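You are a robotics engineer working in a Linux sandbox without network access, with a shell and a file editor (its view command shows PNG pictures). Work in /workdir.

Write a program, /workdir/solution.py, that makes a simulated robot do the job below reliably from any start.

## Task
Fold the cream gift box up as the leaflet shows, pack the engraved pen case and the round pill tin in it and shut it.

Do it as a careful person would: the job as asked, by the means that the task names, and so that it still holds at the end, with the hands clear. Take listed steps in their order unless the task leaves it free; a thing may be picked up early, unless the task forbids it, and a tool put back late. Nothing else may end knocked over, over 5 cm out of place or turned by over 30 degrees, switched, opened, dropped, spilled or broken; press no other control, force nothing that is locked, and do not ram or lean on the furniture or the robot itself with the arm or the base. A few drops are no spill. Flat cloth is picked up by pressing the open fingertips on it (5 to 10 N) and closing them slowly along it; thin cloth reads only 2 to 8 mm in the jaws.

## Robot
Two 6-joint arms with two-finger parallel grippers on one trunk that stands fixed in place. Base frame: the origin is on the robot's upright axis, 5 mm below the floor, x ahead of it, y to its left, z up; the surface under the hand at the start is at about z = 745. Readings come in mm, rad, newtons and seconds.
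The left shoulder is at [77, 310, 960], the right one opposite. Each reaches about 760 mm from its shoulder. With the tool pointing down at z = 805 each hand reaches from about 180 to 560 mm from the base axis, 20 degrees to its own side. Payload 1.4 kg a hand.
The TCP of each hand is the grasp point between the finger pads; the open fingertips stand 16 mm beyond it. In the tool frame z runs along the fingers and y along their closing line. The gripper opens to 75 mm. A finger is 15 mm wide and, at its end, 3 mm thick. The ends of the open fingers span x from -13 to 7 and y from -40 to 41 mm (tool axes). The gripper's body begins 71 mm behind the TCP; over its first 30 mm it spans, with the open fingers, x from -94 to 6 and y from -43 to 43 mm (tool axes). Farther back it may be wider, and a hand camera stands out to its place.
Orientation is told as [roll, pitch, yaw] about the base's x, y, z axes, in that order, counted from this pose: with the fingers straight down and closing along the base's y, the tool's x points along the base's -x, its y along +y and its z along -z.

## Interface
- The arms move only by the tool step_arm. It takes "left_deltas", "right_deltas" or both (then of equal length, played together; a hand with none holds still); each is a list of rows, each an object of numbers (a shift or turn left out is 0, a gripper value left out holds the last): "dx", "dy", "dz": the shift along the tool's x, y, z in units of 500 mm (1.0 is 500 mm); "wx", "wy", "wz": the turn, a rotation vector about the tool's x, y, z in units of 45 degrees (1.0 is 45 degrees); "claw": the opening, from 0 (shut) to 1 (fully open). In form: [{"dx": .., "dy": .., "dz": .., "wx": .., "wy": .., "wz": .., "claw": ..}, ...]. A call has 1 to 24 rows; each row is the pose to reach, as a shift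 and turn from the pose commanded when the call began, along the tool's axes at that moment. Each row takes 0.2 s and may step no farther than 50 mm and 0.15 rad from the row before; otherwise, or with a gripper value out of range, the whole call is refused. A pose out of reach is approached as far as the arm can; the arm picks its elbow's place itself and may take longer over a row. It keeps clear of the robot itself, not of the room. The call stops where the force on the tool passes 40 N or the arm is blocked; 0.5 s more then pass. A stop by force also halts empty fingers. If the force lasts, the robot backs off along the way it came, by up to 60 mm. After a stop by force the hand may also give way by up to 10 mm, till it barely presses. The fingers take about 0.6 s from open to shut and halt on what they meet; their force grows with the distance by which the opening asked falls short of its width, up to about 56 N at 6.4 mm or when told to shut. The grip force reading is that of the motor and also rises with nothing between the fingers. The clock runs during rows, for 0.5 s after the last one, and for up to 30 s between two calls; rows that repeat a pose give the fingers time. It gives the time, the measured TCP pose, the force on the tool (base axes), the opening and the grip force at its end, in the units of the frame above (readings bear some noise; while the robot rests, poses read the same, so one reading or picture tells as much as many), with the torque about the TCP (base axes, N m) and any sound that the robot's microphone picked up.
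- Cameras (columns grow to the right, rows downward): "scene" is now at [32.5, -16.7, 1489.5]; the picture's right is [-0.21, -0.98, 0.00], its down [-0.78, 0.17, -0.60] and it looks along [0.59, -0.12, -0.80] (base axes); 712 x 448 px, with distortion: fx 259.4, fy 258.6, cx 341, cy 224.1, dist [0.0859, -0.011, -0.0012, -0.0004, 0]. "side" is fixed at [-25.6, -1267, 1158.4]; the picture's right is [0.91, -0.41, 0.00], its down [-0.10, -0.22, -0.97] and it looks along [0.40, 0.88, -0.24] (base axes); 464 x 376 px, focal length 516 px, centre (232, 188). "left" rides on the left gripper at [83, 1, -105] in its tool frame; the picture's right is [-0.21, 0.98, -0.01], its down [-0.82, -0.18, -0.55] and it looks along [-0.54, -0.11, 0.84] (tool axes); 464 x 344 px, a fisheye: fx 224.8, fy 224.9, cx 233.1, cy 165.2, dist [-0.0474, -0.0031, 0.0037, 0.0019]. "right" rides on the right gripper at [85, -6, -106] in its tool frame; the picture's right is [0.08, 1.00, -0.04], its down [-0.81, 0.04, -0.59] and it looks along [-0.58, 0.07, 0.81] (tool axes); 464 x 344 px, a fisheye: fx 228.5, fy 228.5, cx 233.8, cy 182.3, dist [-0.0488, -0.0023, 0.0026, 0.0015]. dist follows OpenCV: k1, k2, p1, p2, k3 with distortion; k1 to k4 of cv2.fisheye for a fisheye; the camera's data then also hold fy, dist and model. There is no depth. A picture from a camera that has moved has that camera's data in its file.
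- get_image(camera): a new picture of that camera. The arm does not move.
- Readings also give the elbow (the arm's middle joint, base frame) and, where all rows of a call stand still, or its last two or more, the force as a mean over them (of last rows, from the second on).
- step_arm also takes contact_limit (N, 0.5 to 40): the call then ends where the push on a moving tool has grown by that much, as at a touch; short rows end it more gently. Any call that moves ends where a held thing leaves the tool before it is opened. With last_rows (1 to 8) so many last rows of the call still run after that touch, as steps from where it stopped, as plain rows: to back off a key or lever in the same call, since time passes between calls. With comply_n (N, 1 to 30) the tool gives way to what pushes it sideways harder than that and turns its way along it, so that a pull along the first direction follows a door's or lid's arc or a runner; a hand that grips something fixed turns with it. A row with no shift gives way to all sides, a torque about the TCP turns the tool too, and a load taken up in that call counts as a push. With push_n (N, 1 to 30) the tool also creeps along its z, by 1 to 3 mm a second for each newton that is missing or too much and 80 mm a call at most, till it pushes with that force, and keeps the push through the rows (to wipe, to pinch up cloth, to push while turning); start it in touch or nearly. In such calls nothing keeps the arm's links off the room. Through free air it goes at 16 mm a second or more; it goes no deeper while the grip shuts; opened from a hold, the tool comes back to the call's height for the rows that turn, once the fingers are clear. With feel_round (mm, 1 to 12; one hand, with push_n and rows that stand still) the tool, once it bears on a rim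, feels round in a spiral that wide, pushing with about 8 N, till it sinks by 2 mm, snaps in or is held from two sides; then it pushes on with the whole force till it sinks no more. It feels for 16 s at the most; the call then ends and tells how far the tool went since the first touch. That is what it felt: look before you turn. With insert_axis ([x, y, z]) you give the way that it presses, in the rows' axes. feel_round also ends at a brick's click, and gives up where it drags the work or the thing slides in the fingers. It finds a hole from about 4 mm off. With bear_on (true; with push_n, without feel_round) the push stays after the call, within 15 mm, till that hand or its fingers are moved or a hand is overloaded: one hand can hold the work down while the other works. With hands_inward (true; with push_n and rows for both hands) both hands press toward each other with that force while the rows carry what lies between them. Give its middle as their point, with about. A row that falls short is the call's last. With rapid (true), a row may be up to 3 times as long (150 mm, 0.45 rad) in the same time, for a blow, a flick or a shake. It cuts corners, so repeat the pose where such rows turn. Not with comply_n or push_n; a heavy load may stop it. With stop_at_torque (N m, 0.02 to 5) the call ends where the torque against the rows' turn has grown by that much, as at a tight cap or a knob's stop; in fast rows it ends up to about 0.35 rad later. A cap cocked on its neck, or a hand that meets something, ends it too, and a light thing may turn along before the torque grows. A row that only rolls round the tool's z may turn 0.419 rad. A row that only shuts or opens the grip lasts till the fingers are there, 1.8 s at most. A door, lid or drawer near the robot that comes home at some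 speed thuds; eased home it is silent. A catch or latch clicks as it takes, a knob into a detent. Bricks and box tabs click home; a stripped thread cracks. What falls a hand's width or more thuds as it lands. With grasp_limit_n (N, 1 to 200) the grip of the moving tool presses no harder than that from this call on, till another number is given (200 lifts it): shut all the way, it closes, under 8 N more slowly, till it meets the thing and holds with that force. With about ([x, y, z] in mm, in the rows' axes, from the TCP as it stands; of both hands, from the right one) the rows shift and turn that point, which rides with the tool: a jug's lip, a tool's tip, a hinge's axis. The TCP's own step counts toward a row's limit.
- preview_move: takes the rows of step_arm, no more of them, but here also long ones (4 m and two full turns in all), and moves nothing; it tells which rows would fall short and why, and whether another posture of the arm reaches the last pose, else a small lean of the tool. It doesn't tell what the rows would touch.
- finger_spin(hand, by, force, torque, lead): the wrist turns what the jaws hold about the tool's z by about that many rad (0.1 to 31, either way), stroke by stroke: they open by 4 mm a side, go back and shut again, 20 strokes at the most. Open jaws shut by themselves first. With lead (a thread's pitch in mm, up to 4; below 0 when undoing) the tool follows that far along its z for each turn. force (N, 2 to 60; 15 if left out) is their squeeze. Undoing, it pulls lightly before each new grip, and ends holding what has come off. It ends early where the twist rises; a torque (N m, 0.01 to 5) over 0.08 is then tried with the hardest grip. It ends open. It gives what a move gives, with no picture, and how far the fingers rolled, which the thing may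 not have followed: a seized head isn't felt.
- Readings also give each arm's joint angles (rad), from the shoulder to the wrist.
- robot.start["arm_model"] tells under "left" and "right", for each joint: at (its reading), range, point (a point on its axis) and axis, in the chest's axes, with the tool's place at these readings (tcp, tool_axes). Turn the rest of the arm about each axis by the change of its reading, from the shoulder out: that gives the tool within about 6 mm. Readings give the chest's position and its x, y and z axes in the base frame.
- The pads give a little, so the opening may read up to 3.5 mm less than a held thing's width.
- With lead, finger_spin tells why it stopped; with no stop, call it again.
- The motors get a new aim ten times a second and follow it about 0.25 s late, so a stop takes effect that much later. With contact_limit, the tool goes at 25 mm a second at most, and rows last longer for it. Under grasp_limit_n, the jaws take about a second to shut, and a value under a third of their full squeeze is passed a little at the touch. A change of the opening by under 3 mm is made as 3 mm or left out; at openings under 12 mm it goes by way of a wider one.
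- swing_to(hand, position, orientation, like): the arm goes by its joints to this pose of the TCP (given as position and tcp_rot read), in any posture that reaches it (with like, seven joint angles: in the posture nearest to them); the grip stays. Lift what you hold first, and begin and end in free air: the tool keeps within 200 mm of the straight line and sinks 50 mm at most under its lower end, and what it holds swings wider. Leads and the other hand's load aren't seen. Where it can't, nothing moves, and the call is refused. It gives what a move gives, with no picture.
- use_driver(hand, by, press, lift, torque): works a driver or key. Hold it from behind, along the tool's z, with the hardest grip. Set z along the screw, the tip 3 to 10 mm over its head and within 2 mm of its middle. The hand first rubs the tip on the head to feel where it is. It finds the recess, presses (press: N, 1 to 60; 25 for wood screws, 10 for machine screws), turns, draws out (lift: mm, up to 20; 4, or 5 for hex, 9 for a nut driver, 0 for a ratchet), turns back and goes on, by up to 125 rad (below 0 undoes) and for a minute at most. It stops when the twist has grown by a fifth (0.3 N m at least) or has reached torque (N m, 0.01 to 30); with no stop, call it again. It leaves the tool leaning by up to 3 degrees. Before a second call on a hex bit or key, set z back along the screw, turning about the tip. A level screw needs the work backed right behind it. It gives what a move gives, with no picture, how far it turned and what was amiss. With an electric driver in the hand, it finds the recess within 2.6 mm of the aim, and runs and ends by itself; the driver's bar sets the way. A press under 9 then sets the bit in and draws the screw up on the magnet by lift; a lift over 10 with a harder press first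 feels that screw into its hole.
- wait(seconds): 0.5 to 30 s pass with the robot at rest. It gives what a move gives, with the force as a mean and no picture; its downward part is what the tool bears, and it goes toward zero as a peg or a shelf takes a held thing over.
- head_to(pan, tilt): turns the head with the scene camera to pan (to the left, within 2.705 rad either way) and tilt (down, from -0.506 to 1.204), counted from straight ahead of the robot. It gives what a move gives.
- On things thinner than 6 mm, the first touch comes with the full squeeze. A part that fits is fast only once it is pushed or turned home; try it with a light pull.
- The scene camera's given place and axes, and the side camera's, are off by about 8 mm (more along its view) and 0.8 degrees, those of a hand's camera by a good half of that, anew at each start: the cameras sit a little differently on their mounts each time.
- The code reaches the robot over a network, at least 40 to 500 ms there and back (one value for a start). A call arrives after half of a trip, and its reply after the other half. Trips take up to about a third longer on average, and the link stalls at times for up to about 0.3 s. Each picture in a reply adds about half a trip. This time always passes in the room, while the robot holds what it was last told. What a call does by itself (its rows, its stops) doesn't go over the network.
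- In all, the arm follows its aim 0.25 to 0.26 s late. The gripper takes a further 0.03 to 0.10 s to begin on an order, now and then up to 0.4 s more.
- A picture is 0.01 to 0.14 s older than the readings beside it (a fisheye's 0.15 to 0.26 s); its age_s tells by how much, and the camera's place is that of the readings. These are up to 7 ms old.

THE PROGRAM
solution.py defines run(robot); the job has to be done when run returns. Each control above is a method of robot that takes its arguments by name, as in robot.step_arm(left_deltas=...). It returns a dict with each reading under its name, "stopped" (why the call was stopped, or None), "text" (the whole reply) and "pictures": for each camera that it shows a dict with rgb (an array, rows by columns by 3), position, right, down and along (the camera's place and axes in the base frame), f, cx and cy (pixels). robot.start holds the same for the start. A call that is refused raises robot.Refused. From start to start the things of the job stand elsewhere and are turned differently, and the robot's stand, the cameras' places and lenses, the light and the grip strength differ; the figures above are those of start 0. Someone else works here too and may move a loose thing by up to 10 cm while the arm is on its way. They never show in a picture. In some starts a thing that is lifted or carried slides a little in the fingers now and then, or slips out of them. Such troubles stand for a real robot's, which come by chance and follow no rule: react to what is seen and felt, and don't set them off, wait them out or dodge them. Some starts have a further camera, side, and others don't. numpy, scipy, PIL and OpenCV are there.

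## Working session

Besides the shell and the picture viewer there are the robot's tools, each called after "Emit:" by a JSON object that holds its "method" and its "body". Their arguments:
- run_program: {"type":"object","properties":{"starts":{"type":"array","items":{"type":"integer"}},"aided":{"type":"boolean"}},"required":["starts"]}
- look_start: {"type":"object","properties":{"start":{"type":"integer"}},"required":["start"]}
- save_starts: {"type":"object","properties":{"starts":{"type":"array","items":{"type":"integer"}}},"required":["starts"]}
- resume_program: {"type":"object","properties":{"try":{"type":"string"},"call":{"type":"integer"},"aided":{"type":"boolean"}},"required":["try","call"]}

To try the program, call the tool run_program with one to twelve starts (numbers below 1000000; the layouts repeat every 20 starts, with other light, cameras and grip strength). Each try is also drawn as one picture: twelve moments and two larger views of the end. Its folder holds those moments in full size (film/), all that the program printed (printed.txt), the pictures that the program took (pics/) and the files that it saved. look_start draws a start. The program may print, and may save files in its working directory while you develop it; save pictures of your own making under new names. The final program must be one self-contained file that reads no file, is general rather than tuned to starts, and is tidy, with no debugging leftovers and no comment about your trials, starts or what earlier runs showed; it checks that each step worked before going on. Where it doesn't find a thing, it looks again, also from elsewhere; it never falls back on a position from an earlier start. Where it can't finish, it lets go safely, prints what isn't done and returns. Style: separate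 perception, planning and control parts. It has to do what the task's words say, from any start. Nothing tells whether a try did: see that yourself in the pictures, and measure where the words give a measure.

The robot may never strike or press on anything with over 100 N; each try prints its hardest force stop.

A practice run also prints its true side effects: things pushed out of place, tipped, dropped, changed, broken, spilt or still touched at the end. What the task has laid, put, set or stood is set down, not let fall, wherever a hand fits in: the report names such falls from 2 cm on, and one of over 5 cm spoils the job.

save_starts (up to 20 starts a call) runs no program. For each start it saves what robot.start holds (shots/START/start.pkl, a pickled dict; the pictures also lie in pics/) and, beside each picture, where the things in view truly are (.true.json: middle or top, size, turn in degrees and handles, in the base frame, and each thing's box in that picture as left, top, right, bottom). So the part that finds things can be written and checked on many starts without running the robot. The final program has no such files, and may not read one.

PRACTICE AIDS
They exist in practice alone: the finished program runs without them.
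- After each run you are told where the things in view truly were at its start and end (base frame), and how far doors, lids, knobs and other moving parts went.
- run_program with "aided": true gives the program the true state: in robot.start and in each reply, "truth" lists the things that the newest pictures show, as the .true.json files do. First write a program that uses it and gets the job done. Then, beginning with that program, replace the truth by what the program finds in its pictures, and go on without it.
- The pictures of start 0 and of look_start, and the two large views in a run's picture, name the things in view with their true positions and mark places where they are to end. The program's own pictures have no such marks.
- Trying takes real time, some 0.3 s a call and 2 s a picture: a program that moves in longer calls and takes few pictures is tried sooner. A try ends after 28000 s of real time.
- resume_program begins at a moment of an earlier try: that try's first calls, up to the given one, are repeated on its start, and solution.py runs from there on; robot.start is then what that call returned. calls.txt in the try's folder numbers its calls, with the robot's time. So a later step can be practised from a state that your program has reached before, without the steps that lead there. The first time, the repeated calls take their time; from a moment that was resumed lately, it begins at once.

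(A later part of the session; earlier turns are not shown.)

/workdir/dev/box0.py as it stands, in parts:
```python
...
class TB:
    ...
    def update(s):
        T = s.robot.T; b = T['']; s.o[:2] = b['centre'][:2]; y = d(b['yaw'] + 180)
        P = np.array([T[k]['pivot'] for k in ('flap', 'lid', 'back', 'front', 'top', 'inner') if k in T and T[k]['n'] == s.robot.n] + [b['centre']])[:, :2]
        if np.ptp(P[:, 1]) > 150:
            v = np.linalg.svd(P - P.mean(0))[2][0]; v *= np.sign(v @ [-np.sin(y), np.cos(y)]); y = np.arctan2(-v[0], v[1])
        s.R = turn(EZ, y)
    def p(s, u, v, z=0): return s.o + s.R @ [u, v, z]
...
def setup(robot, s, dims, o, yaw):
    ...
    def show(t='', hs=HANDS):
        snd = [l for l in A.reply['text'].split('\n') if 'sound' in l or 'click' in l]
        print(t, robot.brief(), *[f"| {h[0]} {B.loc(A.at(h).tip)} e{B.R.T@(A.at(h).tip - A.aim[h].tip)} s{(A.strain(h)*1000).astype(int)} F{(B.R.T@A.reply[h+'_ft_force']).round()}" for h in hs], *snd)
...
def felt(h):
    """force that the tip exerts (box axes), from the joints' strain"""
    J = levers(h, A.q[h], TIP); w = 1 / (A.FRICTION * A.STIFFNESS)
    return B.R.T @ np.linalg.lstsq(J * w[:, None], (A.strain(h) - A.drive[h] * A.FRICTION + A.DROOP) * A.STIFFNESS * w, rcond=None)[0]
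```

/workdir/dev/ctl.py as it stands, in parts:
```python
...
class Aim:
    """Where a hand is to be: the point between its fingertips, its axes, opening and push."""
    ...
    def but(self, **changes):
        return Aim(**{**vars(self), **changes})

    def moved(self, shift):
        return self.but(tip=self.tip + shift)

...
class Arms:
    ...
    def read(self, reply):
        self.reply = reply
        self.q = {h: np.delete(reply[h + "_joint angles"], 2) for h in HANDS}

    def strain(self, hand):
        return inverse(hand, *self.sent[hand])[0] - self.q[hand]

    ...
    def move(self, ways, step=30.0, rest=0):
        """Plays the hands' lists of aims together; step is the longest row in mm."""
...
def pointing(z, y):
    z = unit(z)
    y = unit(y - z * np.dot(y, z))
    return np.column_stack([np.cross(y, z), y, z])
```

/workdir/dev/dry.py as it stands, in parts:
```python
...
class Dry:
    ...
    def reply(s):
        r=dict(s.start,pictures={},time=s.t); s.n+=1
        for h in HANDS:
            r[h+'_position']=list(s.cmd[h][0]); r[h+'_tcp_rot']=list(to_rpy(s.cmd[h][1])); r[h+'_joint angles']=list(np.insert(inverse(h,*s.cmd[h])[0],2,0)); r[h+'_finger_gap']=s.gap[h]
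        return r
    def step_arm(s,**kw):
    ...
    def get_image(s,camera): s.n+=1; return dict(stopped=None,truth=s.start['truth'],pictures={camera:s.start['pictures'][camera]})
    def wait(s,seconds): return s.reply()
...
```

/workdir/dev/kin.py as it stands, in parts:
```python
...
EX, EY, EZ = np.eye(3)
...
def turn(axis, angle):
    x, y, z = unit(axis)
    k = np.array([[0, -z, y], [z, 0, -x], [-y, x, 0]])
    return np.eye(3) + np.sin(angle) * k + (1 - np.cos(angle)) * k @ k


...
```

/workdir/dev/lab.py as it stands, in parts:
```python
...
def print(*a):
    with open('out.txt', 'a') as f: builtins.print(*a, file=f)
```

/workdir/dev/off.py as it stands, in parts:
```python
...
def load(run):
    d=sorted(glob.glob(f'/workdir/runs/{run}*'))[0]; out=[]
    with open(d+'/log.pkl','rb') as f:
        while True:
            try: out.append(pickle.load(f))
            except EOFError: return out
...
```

```bash
cd /workdir && ls dev runs && cat dev/kin.py dev/cam.py dev/ctl.py
```

```text
dev:
box0.py
cal0.py
cal_data.py
cam.py
ctl.py
ctl0.py
dry.py
e1.py
e2.py
e3.py
e4.py
e5.py
err0.py
err1.py
fit0.py
fr0.py
geo0.py
kin.py
lab.py
last
mk
mont.py
off.py
out

runs:
003_start0
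004_start0
005_start2
006_start2
007_start15
007_start2
008_start15
008_start2
009_start2
010_start2
011_start2
012_start2
013_start2
014_start2
import numpy as np
from scipy.spatial.transform import Rotation as Rot

HANDS = ("left", "right")
EX, EY, EZ = np.eye(3)
TOOL_DOWN = np.diag([-1.0, 1.0, -1.0])
TOOL_AT_ZERO = np.array([[0, 0, 1], [0, 1, 0], [-1, 0, 0]], float)
JOINT_RANGE = np.array([[-2.583, 3.019], [-1.536, 2.059], [0.035, 3.054],
                        [-1.536, 1.536], [0.035, 3.107], [-2.059, 2.059]])


def unit(v):
    v = np.asarray(v, float)
    return v / max(np.linalg.norm(v), 1e-12)


def turn(axis, angle):
    x, y, z = unit(axis)
    k = np.array([[0, -z, y], [z, 0, -x], [-y, x, 0]])
    return np.eye(3) + np.sin(angle) * k + (1 - np.cos(angle)) * k @ k


def rotvec(rot):
    return Rot.from_matrix(rot).as_rotvec()


def from_rotvec(v):
    return turn(v, np.linalg.norm(v))


def from_rpy(rpy):
    return Rot.from_euler("xyz", rpy).as_matrix() @ TOOL_DOWN


def to_rpy(rot):
    return Rot.from_matrix(rot @ TOOL_DOWN).as_euler("xyz")


def chain(hand, q):
    """The joints' points and axes, and the tool's pose."""
    s = 1.0 if hand == "right" else -1.0
    base = np.array([60.0, -300.0 * s, 960.0])
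    pan = turn(EZ, s * q[0])
    shoulder = base + pan @ [20, 0, 0]
    elbow = shoulder + pan @ turn(EY, q[1]) @ [0, 0, 264]
    cuff = elbow + pan @ turn(EY, q[1] + q[2] - np.pi / 2) @ [245, 0, 60]
    pitched = pan @ turn(EY, q[1] + q[2] + q[3] - np.pi / 2)
    wrist = cuff + pitched @ [74, 0, 0]
    rot = pitched @ turn(EZ, -s * (q[4] - np.pi / 2)) @ turn(EX, s * q[5]) @ TOOL_AT_ZERO
    points = np.array([base, shoulder, elbow, cuff, wrist, wrist])
    axes = np.array([s * EZ, pan[:, 1], pan[:, 1], pan[:, 1], -s * pitched[:, 2], s * rot[:, 2]])
    return points, axes, wrist + rot @ [44, 0, 166.3], rot


def forward(hand, q):
    return chain(hand, q)[2:]


def levers(hand, q, point):
    """How far a point of the tool (tool axes) moves for a radian of each joint."""
    points, axes, pos, rot = chain(hand, q)
    return np.cross(axes, pos + rot @ point - points)


def inverse(hand, pos, rot):
    """Joint angles for a tool pose, and by how many mm the arm could stretch farther."""
    s = 1.0 if hand == "right" else -1.0
    wrist = pos - rot @ [44, 0, 166.3] - [60.0, -300.0 * s, 960.0]
    pan = np.arctan2(wrist[1], wrist[0])
    m = turn(EZ, -pan) @ rot @ TOOL_AT_ZERO.T
    pitch = np.arctan2(-m[2, 0], m[0, 0])
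    yaw = np.arcsin(np.clip(m[1, 0], -1, 1))
    roll = np.arctan2(-m[1, 2], m[1, 1])
    out = np.hypot(wrist[0], wrist[1]) - 20 - 74 * np.cos(pitch)
    up = wrist[2] + 74 * np.sin(pitch)
    span, upper, fore = np.hypot(out, up), 264.0, np.hypot(245, 60)
    lean = np.arccos(np.clip((span ** 2 + upper ** 2 - fore ** 2) / (2 * span * upper), -1, 1))
    bend = np.arccos(np.clip((span ** 2 - upper ** 2 - fore ** 2) / (2 * upper * fore), -1, 1))
    q2 = np.arctan2(out, up) - lean
    q3 = bend + np.arctan2(60, 245)
    q = np.array([s * pan, q2, q3, pitch - q2 - q3 + np.pi / 2, np.pi / 2 - s * yaw, s * roll])
    return q, upper + fore - span


class ArmModel:
    """Where the tool and its camera truly are, for given motor readings."""

    SPREAD = np.r_[[0.04] * 6, [6.0] * 3, [0.02] * 3, [0.012] * 3, [0.002] * 6, [2.5] * 3, [0.007] * 3]
    USUAL = np.r_[np.zeros(12), 0.005, 0.012, 0.01, 0.004, 0, 0, 0, 0.0007, 0.001, np.zeros(6)]
    MIDDLE = np.array([380.0, 0.0, 780.0])

    def __init__(self, hand):
        self.hand = hand
        self.set(np.zeros(len(self.SPREAD)))

    def set(self, scores):
        self.scores = np.array(scores, float)
        x = self.USUAL + self.scores * self.SPREAD
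        self.offset, self.shift, self.tilt = x[:6], x[6:9], from_rotvec(x[9:12])
        self.sag, self.play = np.r_[0, x[12:15], 0, 0], x[15:21]
        self.camera_shift, self.camera_tilt = x[21:24], from_rotvec(x[24:27])

    def weight(self, q):
        return -levers(self.hand, q, [-40, 0, -110])[:, 2] / 400

    def pose(self, q, drive=0.0, weight=None):
        weight = self.weight(q) if weight is None else weight
        pos, rot = forward(self.hand, q + self.offset + self.sag * weight - self.play * drive)
        return self.MIDDLE + self.shift + self.tilt @ (pos - self.MIDDLE), self.tilt @ rot

    def joints(self, pos, rot):
        q, spare = inverse(self.hand, self.MIDDLE + self.tilt.T @ (pos - self.MIDDLE - self.shift), self.tilt.T @ rot)
        return q - self.offset - self.sag * self.weight(q), spare
import cv2


class Camera:
    """A picture with its lens and its place: rot has the columns right, down, along."""

    def __init__(self, pic):
        self.rgb = np.asarray(pic["rgb"])
        self.pos = np.array(pic["position"], float)
        u, _, vt = np.linalg.svd(np.column_stack([pic["right"], pic["down"], pic["along"]]))
        self.rot = u @ vt
        self.focal = np.array([pic["f"], pic.get("fy", pic["f"])], float)
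        self.centre = np.array([pic["cx"], pic["cy"]], float) - 0.5
        self.dist = np.zeros(5) if pic.get("dist") is None else np.array(pic["dist"], float)
        self.fisheye = pic.get("model") == "fisheye"

    def pixels(self, local):
        k = self.dist
        if self.fisheye:
            r = np.maximum(np.hypot(local[..., 0], local[..., 1]), 1e-9)
            a = np.minimum(np.arctan2(r, local[..., 2]), 1.6)
            a2 = a * a
            bent = a * (1 + a2 * (k[0] + a2 * (k[1] + a2 * (k[2] + a2 * k[3]))))
            flat = local[..., :2] * (bent / r)[..., None]
        else:
            depth = np.maximum(local[..., 2], np.hypot(local[..., 0], local[..., 1]) / 2.2 + 1e-9)
            x, y = local[..., 0] / depth, local[..., 1] / depth
            r2 = x * x + y * y
            g = 1 + r2 * (k[0] + r2 * (k[1] + r2 * k[4]))
            flat = np.stack([x * g + 2 * k[2] * x * y + k[3] * (r2 + 2 * x * x),
                             y * g + k[2] * (r2 + 2 * y * y) + 2 * k[3] * x * y], -1)
        return flat * self.focal + self.centre

    def project(self, points):
        return self.pixels((np.asarray(points, float) - self.pos) @ self.rot)

    def rays(self, pixels):
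        flat = ((np.asarray(pixels, float).reshape(-1, 1, 2) - self.centre) / self.focal)
        if self.fisheye:
            flat = cv2.fisheye.undistortPoints(flat, np.eye(3), self.dist[:4])
        else:
            flat = cv2.undistortPoints(flat, np.eye(3), self.dist)
        local = np.column_stack([flat.reshape(-1, 2), np.ones(len(flat))])
        return (local / np.linalg.norm(local, axis=1)[:, None]) @ self.rot.T


TIP = np.array([0.0, 0.0, 16.0])
OPENING = 75.0


class Stopped(Exception):
    """A move was cut short."""


class Aim:
    """Where a hand is to be: the point between its fingertips, its axes, opening and push."""

    def __init__(self, tip, rot, gap=0.0, push=(0.0, 0.0, 0.0)):
        self.tip, self.rot = np.array(tip, float), rot
        self.gap, self.push = float(gap), np.array(push, float)

    def but(self, **changes):
        return Aim(**{**vars(self), **changes})

    def moved(self, shift):
        return self.but(tip=self.tip + shift)

    def toward(self, other, share):
        return Aim(self.tip + (other.tip - self.tip) * share,
                   self.rot @ from_rotvec(rotvec(self.rot.T @ other.rot) * share),
                   self.gap + (other.gap - self.gap) * share,
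                   self.push + (other.push - self.push) * share)


class Arms:
    """Moves the fingertips along true paths, allowing for the joints' errors, friction and give."""

    STIFFNESS = np.array([80.0, 80.0, 80.0, 40.0, 10.0, 10.0]) * 1000
    FRICTION = np.array([0.0045, 0.014, 0.009, 0.007, 0.009, 0.008])
    DROOP = np.array([0.0, 0.0, 0.002, 0.0, 0.0, 0.0])

    def __init__(self, robot):
        self.robot = robot
        self.model = {h: ArmModel(h) for h in HANDS}
        self.sent = {h: (np.array(robot.start[h + "_position"]), from_rpy(robot.start[h + "_tcp_rot"])) for h in HANDS}
        self.drive = {h: np.zeros(6) for h in HANDS}
        self.trim = {h: np.zeros(6) for h in HANDS}
        self.read(robot.start)
        self.aim = {h: self.at(h) for h in HANDS}

    def read(self, reply):
        self.reply = reply
        self.q = {h: np.delete(reply[h + "_joint angles"], 2) for h in HANDS}

    def strain(self, hand):
        return inverse(hand, *self.sent[hand])[0] - self.q[hand]

    def at(self, hand):
        pos, rot = self.model[hand].pose(self.q[hand], np.tanh(self.strain(hand) / 0.004))
        return Aim(pos + rot @ TIP, rot, np.clip(self.reply[hand + "_finger_gap"], 0, OPENING))

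    def joints(self, hand, aim):
        return self.model[hand].joints(aim.tip - aim.rot @ TIP, aim.rot)[0]

    def _commands(self, hand, aims):
        before, out = self.joints(hand, self.aim[hand]), []
        for aim in aims:
            q = self.joints(hand, aim)
            self.drive[hand] = np.clip(self.drive[hand] + (q - before) / 0.002, -1, 1)
            before = q
            q = q + self.drive[hand] * (self.FRICTION + self.model[hand].play) - self.DROOP + self.trim[hand]
            q = q + levers(hand, q, TIP) @ aim.push / self.STIFFNESS
            out.append((*forward(hand, q), aim.gap))
        self.aim[hand] = aims[-1]
        return out

    def move(self, ways, step=30.0, rest=0):
        """Plays the hands' lists of aims together; step is the longest row in mm."""
        ways = {h: list(w) if isinstance(w, (list, tuple)) else [w] for h, w in ways.items()}
        legs = max(map(len, ways.values()))
        ways = {h: [self.aim[h]] + w + w[-1:] * (legs - len(w)) for h, w in ways.items()}
        aims = {h: [] for h in ways}
        for i in range(legs):
            count = int(np.ceil(max(max(np.linalg.norm(w[i + 1].tip - w[i].tip) / step, 1,
                                        np.linalg.norm(rotvec(w[i].rot.T @ w[i + 1].rot)) / min(0.1, step / 100),
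                                        abs(w[i + 1].gap - w[i].gap) / 25,
                                        np.linalg.norm(w[i + 1].push - w[i].push) / 2.5) for w in ways.values())))
            for h, w in ways.items():
                aims[h] += [w[i].toward(w[i + 1], (k + 1) / count) for k in range(count)]
        rows = {h: self._commands(h, a + a[-1:] * rest) for h, a in aims.items()}
        for first in range(0, max(map(len, rows.values())), 24):
            call = {h + "_deltas": self._relative(h, r[first:first + 24]) for h, r in rows.items()}
            self.read(self.robot.step_arm(**call))
            short = [h for h in ways if h + " hand out of reach" in self.reply["text"]]
            if self.reply["stopped"] or short:
                print('STOPPED', self.reply["stopped"], [l for l in self.reply["text"].split('\n') if 'out of reach' in l])
                for h in (ways if self.reply["stopped"] else short):
                    self.sent[h] = forward(h, self.q[h] + self.drive[h] * self.FRICTION)
                    self.aim[h] = self.at(h).but(gap=self.aim[h].gap)
                return

    def _relative(self, hand, commands):
        pos0, rot0 = self.sent[hand]
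        self.sent[hand] = commands[-1][:2]
        names = ("dx", "dy", "dz", "wx", "wy", "wz", "claw")
        return [dict(zip(names, map(float, [*rot0.T @ (pos - pos0) / 500, *rotvec(rot0.T @ rot) / (np.pi / 4),
                                            np.clip(gap / OPENING, 0, 1)]))) for pos, rot, gap in commands]


def pointing(z, y):
    z = unit(z)
    y = unit(y - z * np.dot(y, z))
    return np.column_stack([np.cross(y, z), y, z])
```

```bash
cd /workdir && cat dev/lab.py dev/box0.py dev/cal_data.py dev/e5.py dev/mk dev/out dev/last dev/dry.py dev/mont.py
```

```text
import pickle, time
np.set_printoptions(precision=1, suppress=True, linewidth=200)
SHORT = {'lid flap':'flap','right front ear':'RFe','left front ear':'LFe','right back ear':'RBe','left back ear':'LBe','left lid wing':'Lw','right lid wing':'Rw','lid':'lid','inner wall':'inner','wall top':'top','front wall':'front','back wall':'back','left side':'L','right side':'R'}
class Rec:
    def __init__(s, robot):
        s.r = robot; s.start = robot.start; s.Refused = robot.Refused; s.n = 0; s.T = {}; s.f = open('log.pkl', 'wb'); s.state = lambda: None
        s.note('start', {}, robot.start)
    def note(s, name, kw, r):
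        for t in r.get('truth') or []:
            k = t['name'].replace('cream gift box', '').strip(); s.T[SHORT.get(k, k)] = dict(t, n=s.n)
        pickle.dump((s.n, name, kw, r, s.state()), s.f); s.f.flush()
    def __getattr__(s, name):
        def f(**kw):
            r = getattr(s.r, name)(**kw); s.n += 1; s.note(name, kw, r); return r
        return f
    def brief(s):
        b = s.T.get('')
        if not b: return ''
        return f"#{s.n} box {b['centre']} {b['yaw']} t{b['tilt']} " + ' '.join(f"{k}={t['now']:.0f}{'' if t['n']==s.n else '?'}" for k, t in sorted(s.T.items()) if 'now' in t and abs(t['now']) > 0.5)
import builtins
def print(*a):
    with open('out.txt', 'a') as f: builtins.print(*a, file=f)
d = np.radians
class TB:
    def __init__(s, robot, dims, o, yaw):
        s.robot = robot; s.W, s.D, s.H = dims; s.o = np.array(o, float); s.R = turn(EZ, yaw)
    def update(s):
        T = s.robot.T; b = T['']; s.o[:2] = b['centre'][:2]; y = d(b['yaw'] + 180)
        P = np.array([T[k]['pivot'] for k in ('flap', 'lid', 'back', 'front', 'top', 'inner') if k in T and T[k]['n'] == s.robot.n] + [b['centre']])[:, :2]
        if np.ptp(P[:, 1]) > 150:
            v = np.linalg.svd(P - P.mean(0))[2][0]; v *= np.sign(v @ [-np.sin(y), np.cos(y)]); y = np.arctan2(-v[0], v[1])
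        s.R = turn(EZ, y)
    def p(s, u, v, z=0): return s.o + s.R @ [u, v, z]
    def loc(s, p): return s.R.T @ (p - s.o)
def setup(robot, s, dims, o, yaw):
    global A, B, show
    robot = Rec(robot); A = Arms(robot); B = TB(robot, dims, o, yaw)
    for h in HANDS: A.model[h].set(CAL[s, h]); A.aim[h] = A.at(h)
    robot.state = lambda: (dict(A.sent), {h: vars(A.aim[h]) for h in HANDS}, dict(A.drive))
    if 'RESUME' in globals():
        A.sent, aims, A.drive = pickle.loads(RESUME); A.aim = {h: Aim(**aims[h]) for h in HANDS}; B.update()
    def show(t='', hs=HANDS):
        snd = [l for l in A.reply['text'].split('\n') if 'sound' in l or 'click' in l]
        print(t, robot.brief(), *[f"| {h[0]} {B.loc(A.at(h).tip)} e{B.R.T@(A.at(h).tip - A.aim[h].tip)} s{(A.strain(h)*1000).astype(int)} F{(B.R.T@A.reply[h+'_ft_force']).round()}" for h in hs], *snd)
    return robot
def felt(h):
    """force that the tip exerts (box axes), from the joints' strain"""
    J = levers(h, A.q[h], TIP); w = 1 / (A.FRICTION * A.STIFFNESS)
    return B.R.T @ np.linalg.lstsq(J * w[:, None], (A.strain(h) - A.drive[h] * A.FRICTION + A.DROOP) * A.STIFFNESS * w, rcond=None)[0]
CAL = {(2, 'left'): [-0.191, 0.221, 0.136, -0.134, -0.147, -0.008, 0.259, -0.036, 0.411, 0.193, -0.824, -0.128, -0.065, -1.146, 0.582, -0.277, -0.1, 0.03, 0.063, 0.367, 0.256, 0.458, 0.41, 1.294, 0.272, -1.029, -0.134], (2, 'right'): [-0.271, -0.134, 0.2, 0.471, -0.55, -0.034, 1.074, 0.308, -0.109, 0.052, -0.483, 0.307, 0.093, -1.021, 1.232, -0.169, 0.36, 0.183, -0.012, 0.615, 0.089, 2.119, -0.711, -1.657, -0.219, -0.352, 0.19], (15, 'left'): [0.042, -0.174, 0.266, -0.03, 0.625, 0.811, 0.399, -0.226, -0.107, 0.174, -0.643, -0.158, 0.339, -1.205, 0.812, -0.455, 0.315, -0.043, -0.044, 0.207, -0.062, -0.979, 0.243, -0.22, -0.562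, 0.495, -0.224], (15, 'right'): [-0.566, 0.003, 0.105, 1.365, -0.758, 1.289, 2.217, 0.133, -0.398, -0.308, -0.327, 0.631, -0.057, -0.015, 1.584, -0.519, 0.479, 0.24, 0.011, 0.749, -0.089, 0.79, 0.551, -2.004, -0.177, -0.878, -0.033]}
def run(robot):
    robot = setup(robot, 2, (196, 163, 47), (381, 112, 738.6), d(11.7)); W, D, H = B.W, B.D, B.H; B.update()
    a, b = W / 2, D / 2; h = 'left'
    Rr = B.R @ pointing([0, np.sin(d(25)), -np.cos(d(25))], -EX)
    for name, u, vh, L, hold, N in (('LFe', a + 20, b - 3, .313 * W, (a + 5, -60), 4), ('front', 0, b, 2 * H + 6, (0, -60), 6)):
        def F(ang, r, tilt, push=(0, 0, 0), gap=60):
            R = B.R @ turn(EX, -d(tilt)) @ TOOL_DOWN
            return Aim(B.p(u, vh + r * np.cos(d(ang)), r * np.sin(d(ang))) - R @ [0, gap / 2, 0], R, gap, B.R @ push)
        A.move(dict(left=F(20, L + 15, 25), right=Aim(B.p(*hold, 30), Rr, 60)))
        robot.get_image(camera='left')
        A.move(dict(right=[Aim(B.p(*hold, 3), Rr, 60), Aim(B.p(*hold, 3), Rr, 60, [0, 0, -15])], left=F(0, L + 8, 20)), step=5)
        A.move(dict(left=F(0, L, 20, (0, -N, -1))), step=3); show(name, [h]); out = []
        for ang in (3, 6, 10, 15, 20, 26, 33, 40):
            A.move(dict(left=F(ang, L, 20 + ang / 2, (0, -N * min(1, (45 - ang) / 20), 1))), step=3)
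            p = B.loc(A.at(h).tip + A.at(h).rot @ [0, 30, 0]) - [u, vh, 0]; out.append(f"{ang}: r{np.hypot(*p[1:]):.0f} z{p[2]:.0f} {robot.T[name]['now']} {felt(h)[1:]};")
        print(*out); prev = 40
        if robot.T[name]['now'] > 10:
            for top in (40, 65, 90, 115):
                rr = L - 20 if name == 'RFe' else 70
                A.move(dict(left=[F(x, rr, 45, gap=75) for x in np.linspace(prev, top, 8)]), step=6); show(('arc', top, str(felt(h))), [])
                if top == 90: robot.get_image(camera='right'); robot.get_image(camera='left')
                prev = 8
                A.move(dict(left=[F(x, rr, 45, gap=75) for x in np.linspace(top, prev, 8)]), step=10); show('back', [])
            robot.wait(seconds=20); show('wait', [])
        A.move(dict(left=[F(8, L + 20, 40), F(45, L + 60, 25)], right=A.aim['right'].but(push=[0, 0, 0]).moved([0, 0, 30]))); B.update(); show('off', [])
    robot.get_image(camera='scene')
cd /workdir; cat dev/kin.py dev/cam.py dev/ctl.py dev/lab.py dev/cal_data.py dev/box0.py dev/$1.py > solution.py
for r in $(bash /workdir/dev/last ${1:-1}); do echo "== $(basename $r)"; sed -E 's/ +/ /g; s/\.0?([], ])/\1/g; s/\[ /[/g' $r/out.txt; done
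#!/bin/bash
ls -d /workdir/runs/* | sort -V | tail -${1:-1}
"""Kinematic stand-in for the robot: catches crashes and unreachable rows."""
import sys,os,runpy
exec(open('/workdir/dev/off.py').read())
class Dry:
    class Refused(Exception): pass
    def __init__(s,n):
        s.start=pickle.load(open(f'/workdir/shots/{n}/start.pkl','rb')); s.start['truth']=list(truth0(n).values())
        s.cmd={h:(np.array(s.start[h+'_position']),from_rpy(s.start[h+'_tcp_rot'])) for h in HANDS}; s.gap={h:75 for h in HANDS}; s.n=0; s.t=0
    def reply(s):
        r=dict(s.start,pictures={},time=s.t); s.n+=1
        for h in HANDS:
            r[h+'_position']=list(s.cmd[h][0]); r[h+'_tcp_rot']=list(to_rpy(s.cmd[h][1])); r[h+'_joint angles']=list(np.insert(inverse(h,*s.cmd[h])[0],2,0)); r[h+'_finger_gap']=s.gap[h]
        return r
    def step_arm(s,**kw):
        for h in HANDS:
            rows=kw.get(h+'_deltas')
            if not rows: continue
            assert 1<=len(rows)<=24; p0,R0=s.cmd[h]; bad=None; n=len(rows)
            for w in rows:
                p=p0+R0@[w.get(k,0)*500 for k in('dx','dy','dz')]; R=R0@from_rotvec(np.array([w.get(k,0) for k in('wx','wy','wz')])*np.pi/4)
                assert np.linalg.norm(p-s.cmd[h][0])<=50 and np.linalg.norm(rotvec(R.T@s.cmd[h][1]))<=.15
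                if 'claw' in w: assert 0<=w['claw']<=1; s.gap[h]=75*w['claw']
                s.cmd[h]=(p,R); q,m=inverse(h,p,R)
                if m<3 or (q<JOINT_RANGE[:,0]).any() or (q>JOINT_RANGE[:,1]).any(): bad=(np.round(q,2).tolist(),round(m))
            if bad: print('UNREACHABLE call',s.n+1,h,bad)
        s.t+=n*.2+.7
        return s.reply()
    def swing_to(s,hand,position,orientation): s.cmd[hand]=(np.array(position),from_rpy(orientation)); return s.reply()
    def get_image(s,camera): s.n+=1; return dict(stopped=None,truth=s.start['truth'],pictures={camera:s.start['pictures'][camera]})
    def wait(s,seconds): return s.reply()
    def head_to(s,pan,tilt): return s.reply()
os.makedirs('/tmp/dry',exist_ok=True); os.chdir('/tmp/dry')
if os.path.exists('out.txt'): os.remove('out.txt')
r=Dry(int(sys.argv[1])); runpy.run_path('/workdir/solution.py')['run'](r); print('dry ok',r.n,'calls',round(r.t),'s')
import sys,cv2,numpy as np,glob
# mont.py run cols scale names...
run,cols,sc=sys.argv[1],int(sys.argv[2]),float(sys.argv[3])
d=sorted(glob.glob(f'/workdir/runs/{run}*'))[0]
fs=[]
for n in sys.argv[4:]:
    if ':' in n:
        pat,a,b=n.split(':'); fs+=sorted(glob.glob(f'{d}/pics/*{pat}*.png'))[int(a) if a else None:int(b) if b else None]
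    else: fs+=sorted(glob.glob(f'{d}/pics/{n}*.png'))
ims=[]
for f in fs:
    im=cv2.imread(f)
    if 'left' in f or 'right' in f: im=im[::-1,::-1]
    if 'scene' in f: im=cv2.resize(im[100:358,170:518],(464,344),interpolation=cv2.INTER_CUBIC)
    if 'side' in f: im=cv2.resize(im[100:300,60:330],(464,344),interpolation=cv2.INTER_CUBIC)
    im=cv2.resize(im,None,fx=sc,fy=sc,interpolation=cv2.INTER_CUBIC)
    cv2.putText(im,f.split('/')[-1][:-4],(3,14),0,0.5,(0,255,255),1);ims.append(im)
while len(ims)%cols: ims.append(ims[0]*0)
cv2.imwrite('/tmp/a.png',np.vstack([np.hstack(ims[i:i+cols]) for i in range(0,len(ims),cols)]))
```

View /workdir/start0/pics/000_scene.png

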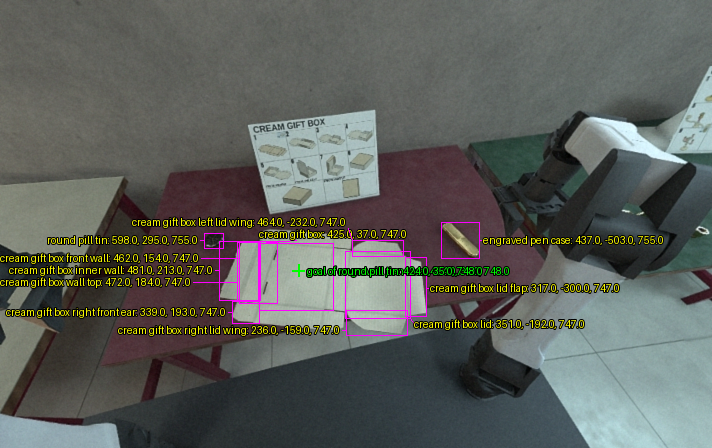

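```bash
cd /workdir && cat dev/off.py dev/fit0.py; cat shots/2/pics/000_scene.true.json | python3 -c "
import json,sys
d=json.load(sys.stdin)
for t in (d if isinstance(d,list) else d['things']): print(t)
" | cut -c1-420; ls runs/014_start2 runs/014_start2/pics; cat runs/014_start2/out.txt
```

```text
import pickle,glob,json,os,sys
for f in ('kin','cam'): exec(open(f'/workdir/dev/{f}.py').read())
np.set_printoptions(precision=1,suppress=True,linewidth=200)
def load(run):
    d=sorted(glob.glob(f'/workdir/runs/{run}*'))[0]; out=[]
    with open(d+'/log.pkl','rb') as f:
        while True:
            try: out.append(pickle.load(f))
            except EOFError: return out
def truth0(s):
    T={}
    for c in ['scene','left','right','side']:
        for t in json.load(open(f'/workdir/shots/{s}/pics/000_{c}.true.json'))['things']: T[t['name'].replace('cream gift box','').strip()]=t
    return T
def boxpose(T):
    P=np.array([T[k][f] for k in ('lid flap','lid','back wall','front wall','wall top','inner wall') if k in T for f in ('centre','pivot')]+[T['']['centre']])
    v=np.linalg.svd(P-P.mean(0))[2][0]; y=np.radians(T['']['yaw']+180)
    if v@[-np.sin(y),np.cos(y),0]<0: v=-v
    return np.array([*T['']['centre'][:2],(sum(T['']['foot_top_z'])+T['']['centre'][2])/3-1.6]),np.arctan2(-v[0],v[1])
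def ortho(c,o,yaw,ur,vr,sc,z=3.2):
    U,V=np.meshgrid(np.arange(ur[1],ur[0],-1/sc),np.arange(vr[1],vr[0],-1/sc),indexing='ij')
    P=np.stack([U,V,U*0+z],-1)@turn(EZ,yaw).T+o
    px=c.project(P).astype(np.float32)
    return cv2.remap(c.rgb[...,::-1].copy(),px[...,0],px[...,1],cv2.INTER_CUBIC)
exec(open('/workdir/dev/cal_data.py').read())
def truecams(run,s):
    out=[]
    for n,name,kw,r,st in load(run):
        if 'left_position' in r: last=r
        if name=='get_image':
            h=kw['camera']; c=Camera(r['pictures'][h]); c.n=n; c.hand=h
            if h in HANDS and (s,h) in CAL:
                M=ArmModel(h);M.set(CAL[s,h]); q=np.delete(last[h+'_joint angles'],2)
                p,R=M.pose(q,np.tanh((inverse(h,*st[0][h])[0]-q)/.004)); pn,Rn=forward(h,q)
                c.pos=p+R@(Rn.T@(c.pos-pn)+M.camera_shift); c.rot=R@M.camera_tilt@Rn.T@c.rot
            out.append(c)
    return out
exec(open('/workdir/dev/off.py').read())
from scipy.optimize import least_squares
from scipy.ndimage import map_coordinates
def half(W,D,H):
    a,b=W/2,D/2; L=-(b+H); F=L-(D-10); I=b+2*H+6; E=b-3+.313*W; w=a-4.3; wo=w+H-8.5
    ch=[[(0,I),(.17*W,I)],[(.2*W,I+3.5),(.35*W,I+3.5)],[(.39*W,I),(a-5,I),(a-1.5,E+6)],[(a+4,E),(a+H-11.5,E),(a+H-1.5,E-20),(a+H-1.5,b+3)],[(a+H,b-6),(a+H,-b+6)],[(a+H-1.5,-b-3),(a+H-1.5,L+19),(a+H-11.5,L-2),(a+H-22,L-2)],
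       [(w+19,L-15),(wo,L-47),(wo,F+23),(w+2,F+8)],[(a-10,F-2),(a-21.5,F-H+9),(0,F-H+9)]]
    return [[c[i],c[i+1]] for c in ch for i in range(len(c)-1)]
def samples(W,D,H,ds=5):
    global ID
    P=[];N=[];ID=[]
    for e,(p,q) in enumerate(half(W,D,H)):
        p,q=np.array(p),np.array(q); l=np.linalg.norm(q-p); t=(q-p)/l; n=np.array([-t[1],t[0]])
        for k in np.arange(ds/2,l,ds):
            for m in ([1,1],[-1,1]): P.append((p+t*k)*m);N.append(n*m);ID.append(e)
    return np.array(P),np.array(N)
def match(c,o,yaw,P,N,rng):
    R=turn(EZ,yaw); P3=np.c_[P,np.full(len(P),3.2)]@R.T+o; N3=np.c_[N,np.zeros(len(N))]@R.T
    facing=((c.pos-P3)*N3).sum(1)>0; P3[facing,2]-=FACE
    T3=np.cross(EZ,N3); a=c.project(P3); t=c.project(P3+T3)-a; n=np.c_[-t[:,1],t[:,0]]; n/=np.linalg.norm(n,axis=1)[:,None]+1e-9
    n*=np.sign(((c.project(P3+N3)-a)*n).sum(1))[:,None]
    s=np.arange(-rng-2,rng+2.01,.5); X=a[:,None]+n[:,None]*s[None,:,None]
    I=np.stack([map_coordinates(c.rgb[...,k].astype(float),[X[...,1],X[...,0]],order=1) for k in range(3)],-1)
    G=I[...,1]; g=G[:,2:-6]-G[:,6:-2]; out=I[:,8:]; 
    g2=g*(out[...,0]>1.25*out[...,1])*(out[...,0]>35)
    k=np.clip(g2.argmax(1),1,g.shape[1]-2); i=np.arange(len(k)); y0,y1,y2=g[i,k-1],g[i,k],g[i,k+1]
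    off=s[4:-4][k]+.5*np.clip(.5*(y0-y2)/(y0-2*y1+y2-1e-9),-1,1); ok=g2[i,k]>25
    global LAST; LAST=(ok,off/np.maximum(((c.project(P3+N3)-a)*n).sum(1),1e-3),facing,np.linalg.norm(P3-c.pos,axis=1))
    return P3[ok],(a+n*off[:,None])[ok],n[ok]
FACE=3.2
def fitcam(c,o,yaw,dims):
    p0,R0=c.pos.copy(),c.rot.copy(); x=np.zeros(6); P,N=samples(*dims)
    def setx(x): c.pos=p0+x[:3]; c.rot=from_rotvec(x[3:]/200)@R0
    for rng in (18,8,4,3):
        P3,m,n=match(c,o,yaw,P,N,rng)
        def f(x): setx(x); return np.r_[((c.project(P3)-m)*n).sum(1),x/30]
        r=least_squares(f,x,loss='cauchy',f_scale=rng/6); x=r.x; setx(x)
    J=r.jac; return x,len(P3),np.median(abs(r.fun[:-6])) if len(P3) else 9,np.linalg.inv(J.T@J)
{'name': 'cream gift box', 'centre': [381.0, 112.0, 740.0], 'size': [196.0, 163.0, 3.0], 'yaw': -168.0, 'tilt': 0, 'foot_top_z': [739.0, 742.0], 'box': [269, 194, 347, 278]}
{'name': 'engraved pen case', 'centre': [459.0, -290.0, 749.0], 'size': [140.0, 34.0, 20.0], 'yaw': 173.0, 'tilt': 0, 'foot_top_z': [739.0, 759.0], 'box': [466, 183, 485, 237]}
{'name': 'cream gift box inside', 'top': [381.0, 110.0, 742.0], 'size': [169.0, 126.0], 'yaw': -168.0}
{'name': 'round pill tin', 'centre': [393.0, 386.0, 748.0], 'size': [52.0, 52.0, 19.0], 'yaw': 4.0, 'tilt': 0, 'foot_top_z': [739.0, 757.0], 'box': [174, 211, 201, 233]}
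{'name': 'cream gift box wall top', 'centre': [354.0, 241.0, 740.0], 'moves': 'turns', 'axis': [0.98, 0.2, 0.0], 'pivot': [355.0, 238.0, 740.0], 'now': -0.0, 'shut_open': [90.0, 0.0], 'box': [247, 206, 252, 280]}
{'name': 'cream gift box front wall', 'centre': [360.0, 215.0, 740.0], 'moves': 'turns', 'axis': [0.98, 0.2, 0.0], 'pivot': [365.0, 192.0, 740.0], 'now': -0.0, 'shut_open': [90.0, 0.0], 'box': [248, 202, 274, 281]}
{'name': 'cream gift box inner wall', 'centre': [349.0, 267.0, 740.0], 'handles': [[346.0, 282.0, 740.0]], 'moves': 'turns', 'axis': [0.98, 0.2, 0.0], 'pivot': [354.0, 244.0, 740.0], 'now': 0.0, 'shut_open': [90.0, 0.0], 'box': [225, 206, 249, 282]}
{'name': 'cream gift box left front ear', 'centre': [478.0, 242.0, 740.0], 'handles': [[465.0, 263.0, 740.0]], 'moves': 'turns', 'axis': [0.98, 0.2, 0.0], 'pivot': [485.0, 213.0, 740.0], 'now': -0.0, 'shut_open': [90.0, 0.0], 'box': [244, 187, 271, 204]}
{'name': 'cream gift box right front ear', 'centre': [240.0, 193.0, 740.0], 'handles': [[239.0, 217.0, 740.0]], 'moves': 'turns', 'axis': [0.98, 0.2, 0.0], 'pivot': [246.0, 164.0, 740.0], 'now': -0.0, 'shut_open': [90.0, 0.0], 'box': [247, 279, 276, 300]}
{'name': 'cream gift box left side', 'centre': [500.0, 136.0, 740.0], 'moves': 'turns', 'axis': [0.2, -0.98, 0.0], 'pivot': [477.0, 132.0, 740.0], 'now': 0.0, 'shut_open': [90.0, 0.0], 'box': [269, 179, 334, 202]}
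{'name': 'cream gift box right side', 'centre': [262.0, 88.0, 740.0], 'moves': 'turns', 'axis': [-0.2, 0.98, 0.0], 'pivot': [285.0, 92.0, 740.0], 'now': 0.0, 'shut_open': [90.0, 0.0], 'box': [274, 266, 348, 298]}
{'name': 'cream gift box back wall', 'centre': [402.0, 9.0, 740.0], 'moves': 'turns', 'axis': [-0.98, -0.2, 0.0], 'pivot': [397.0, 32.0, 740.0], 'now': -0.0, 'shut_open': [90.0, 0.0], 'box': [335, 192, 367, 266]}
{'name': 'cream gift box left back ear', 'centre': [521.0, 34.0, 740.0], 'handles': [[516.0, 13.0, 740.0]], 'moves': 'turns', 'axis': [-0.98, -0.2, 0.0], 'pivot': [516.0, 60.0, 740.0], 'now': 0.0, 'shut_open': [90.0, 0.0], 'box': [331, 178, 354, 193]}
{'name': 'cream gift box right back ear', 'centre': [283.0, -15.0, 740.0], 'handles': [[290.0, -33.0, 740.0]], 'moves': 'turns', 'axis': [-0.98, -0.2, 0.0], 'pivot': [277.0, 11.0, 740.0], 'now': 0.0, 'shut_open': [90.0, 0.0], 'box': [345, 265, 371, 286]}
{'name': 'cream gift box lid flap', 'centre': [441.0, -182.0, 740.0], 'handles': [[443.0, -194.0, 740.0]], 'moves': 'turns', 'axis': [-0.98, -0.2, 0.0], 'pivot': [437.0, -164.0, 740.0], 'now': 0.0, 'shut_open': [90.0, 0.0], 'box': [414, 187, 447, 251]}
{'name': 'cream gift box lid', 'centre': [422.0, -89.0, 740.0], 'moves': 'turns', 'axis': [-0.98, -0.2, 0.0], 'pivot': [406.0, -14.0, 740.0], 'now': 0.0, 'shut_open': [90.0, 0.0], 'box': [354, 185, 433, 263]}
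runs/014_start2:
calls.txt
film
film.png
log.pkl
out.txt
pics
printed.txt
solution.py

runs/014_start2/pics:
000_left.json
000_left.png
000_right.json
000_right.png
000_scene.json
000_scene.png
000_side.json
000_side.png
003_left.json
003_left.png
020_left.json
020_left.png
036_scene.json
036_scene.png
LFe #4 box [381.0, 112.0, 740.0] -168.0 t0  | l [116.3 110.7   9.4] e[-1.7 -0.9 -0.9] s[ 23  13 -12 -14 -41  22] F[-4.  6.  2.]
3: r61 z2 2.0 [-3.4  1. ]; 6: r61 z8 7.5 [-3.5  0.9]; 10: r61 z12 11.8 [-3.9 -0.3]; 15: r51 z21 0.0 [-1.9 -1.4]; 20: r47 z28 0.0 [-0.2  0.1]; 26: r49 z33 0.0 [0.4 0.7]; 33: r56 z38 0.0 [-0.4  0.1]; 40: r60 z43 0.0 [-0.4  0. ];
off #13 box [381.0, 112.0, 740.0] -169.0 t0 
front #17 box [381.0, 112.0, 740.0] -169.0 t0  | l [ -2.5 151.3  10.5] e[-2.5 -2.   0.2] s[ 28  10   3 -18 -65  28] F[1. 5. 3.]
3: r85 z10 0.8 [-2.7 -1.2]; 6: r77 z19 0.8 [-0.5 -0.8]; 10: r78 z27 0.8 [0.9 1.6]; 15: r80 z36 0.8 [0.2 0.3]; 20: r84 z45 0.8 [-0.4 -0.4]; 26: r88 z54 0.8 [-0.5 -0.3]; 33: r94 z62 0.8 [0.2 0.6]; 40: r99 z69 0.8 [0.3 0.6];
off #26 box [380.0, 111.0, 740.0] -169.0 t0 front=1 inner=1 top=1
```

```bash
cd /workdir && python3 - <<'E'
import re
s=open('dev/ctl.py').read()
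s=s.replace("def move(self, ways, step=30.0, rest=0):","def move(self, ways, step=30.0, rest=0, **options):").replace("self.robot.step_arm(**call)","self.robot.step_arm(**call, **options)")
open('dev/ctl.py','w').write(s)
s=open('dev/box0.py').read()
s=s.replace(""" s{(A.strain(h)*1000).astype(int)} F{(B.R.T@A.reply[h+'_ft_force']).round()}\"""",""" f{felt(h)} g{A.reply[h+'_finger_gap']}/{A.reply[h+'_grip_force']}\"""")
open('dev/box0.py','w').write(s)
E
cat > dev/e6.py <<'E'
def run(robot):
    robot = setup(robot, 2, (196, 163, 47), (381, 112, 738.6), d(11.7)); W, D, H = B.W, B.D, B.H; B.update()
    a, b = W / 2, D / 2; h = 'left'
    Rr = B.R @ pointing([0, np.sin(d(25)), -np.cos(d(25))], -EX)
    uc = a + (H + 1.5) / 2; wid = H - 4.5; vh = b - 3.3
    def G(ang, r, z, gap, push=(0, 0, 0), u=uc, follow=1):
        T = turn(EX, d(ang))
        return Aim(B.p(*([u, vh, 1.6] + T @ [0, r, z - 1.6])), B.R @ turn(EX, d(ang * follow)) @ pointing(-EZ, EX), gap, B.R @ push)
    A.move(dict(left=G(0, 32, 30, 60), right=Aim(B.p(a + 10, -70, 60), Rr, 0)))
    robot.get_image(camera='left')
    A.move(dict(left=G(0, 32, 6, wid + 3)), step=5, rest=1); show('over', [h])
    A.move(dict(left=G(0, 32, 0, wid + 3, (0, 0, -3))), step=3, rest=1); show('down', [h])
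    for g in (wid + 7, wid + 3, wid - 1):
        A.move(dict(left=G(0, 32, 0, g, (0, 0, -3))), step=3, rest=1); show(g, [h])
    robot.get_image(camera='left')
    A.move(dict(left=G(0, 32, 0, 0, (0, 0, -3))), rest=3, grasp_limit_n=14); show('grip', [h])
    for z in (5, 15, 30, 0):
        A.move(dict(left=G(0, 32, z, 0)), step=4); show(('lift', z), [h])
        if z == 30: robot.get_image(camera='right')
    A.move(dict(right=[Aim(B.p(a + 25, -20, 3), Rr, 0), Aim(B.p(a + 25, -20, 3), Rr, 0, [0, 0, -12])]), step=8); show('hold')
    robot.get_image(camera='scene')
    for ang in (5, 10, 15, 20, 30, 40, 50):
        A.move(dict(left=G(ang, 32, 0, 0, follow=.3)), step=3); show(('ang', ang), [h])
    robot.get_image(camera='right')
    A.move(dict(left=A.aim[h].but(gap=70)), rest=2); show('open', [h])
    A.move(dict(left=A.aim[h].moved([0, 0, 60]))); show('up', [])
    robot.wait(seconds=20); show('wait', [])
    robot.get_image(camera='right')
E
bash dev/mk e6 && python3 dev/dry.py 2
```

```text
UNREACHABLE call 1 right ([0.65, 1.38, 0.26, 1.29, 1.18, -1.1], 0)
UNREACHABLE call 15 right ([0.72, 1.6, 0.26, 1.17, 1.25, -1.01], 0)
dry ok 28 calls 32 s
```

```bash
cd /workdir && sed -i 's|Rr = B.R @ pointing(\[0, np.sin(d(25)), -np.cos(d(25))\], -EX)|Rr = B.R @ pointing([.3, .4, -.85], np.array([-.8, .6, 0]))|' dev/e6.py && bash dev/mk e6 && python3 dev/dry.py 2
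```

```text
dry ok 28 calls 32 s
```

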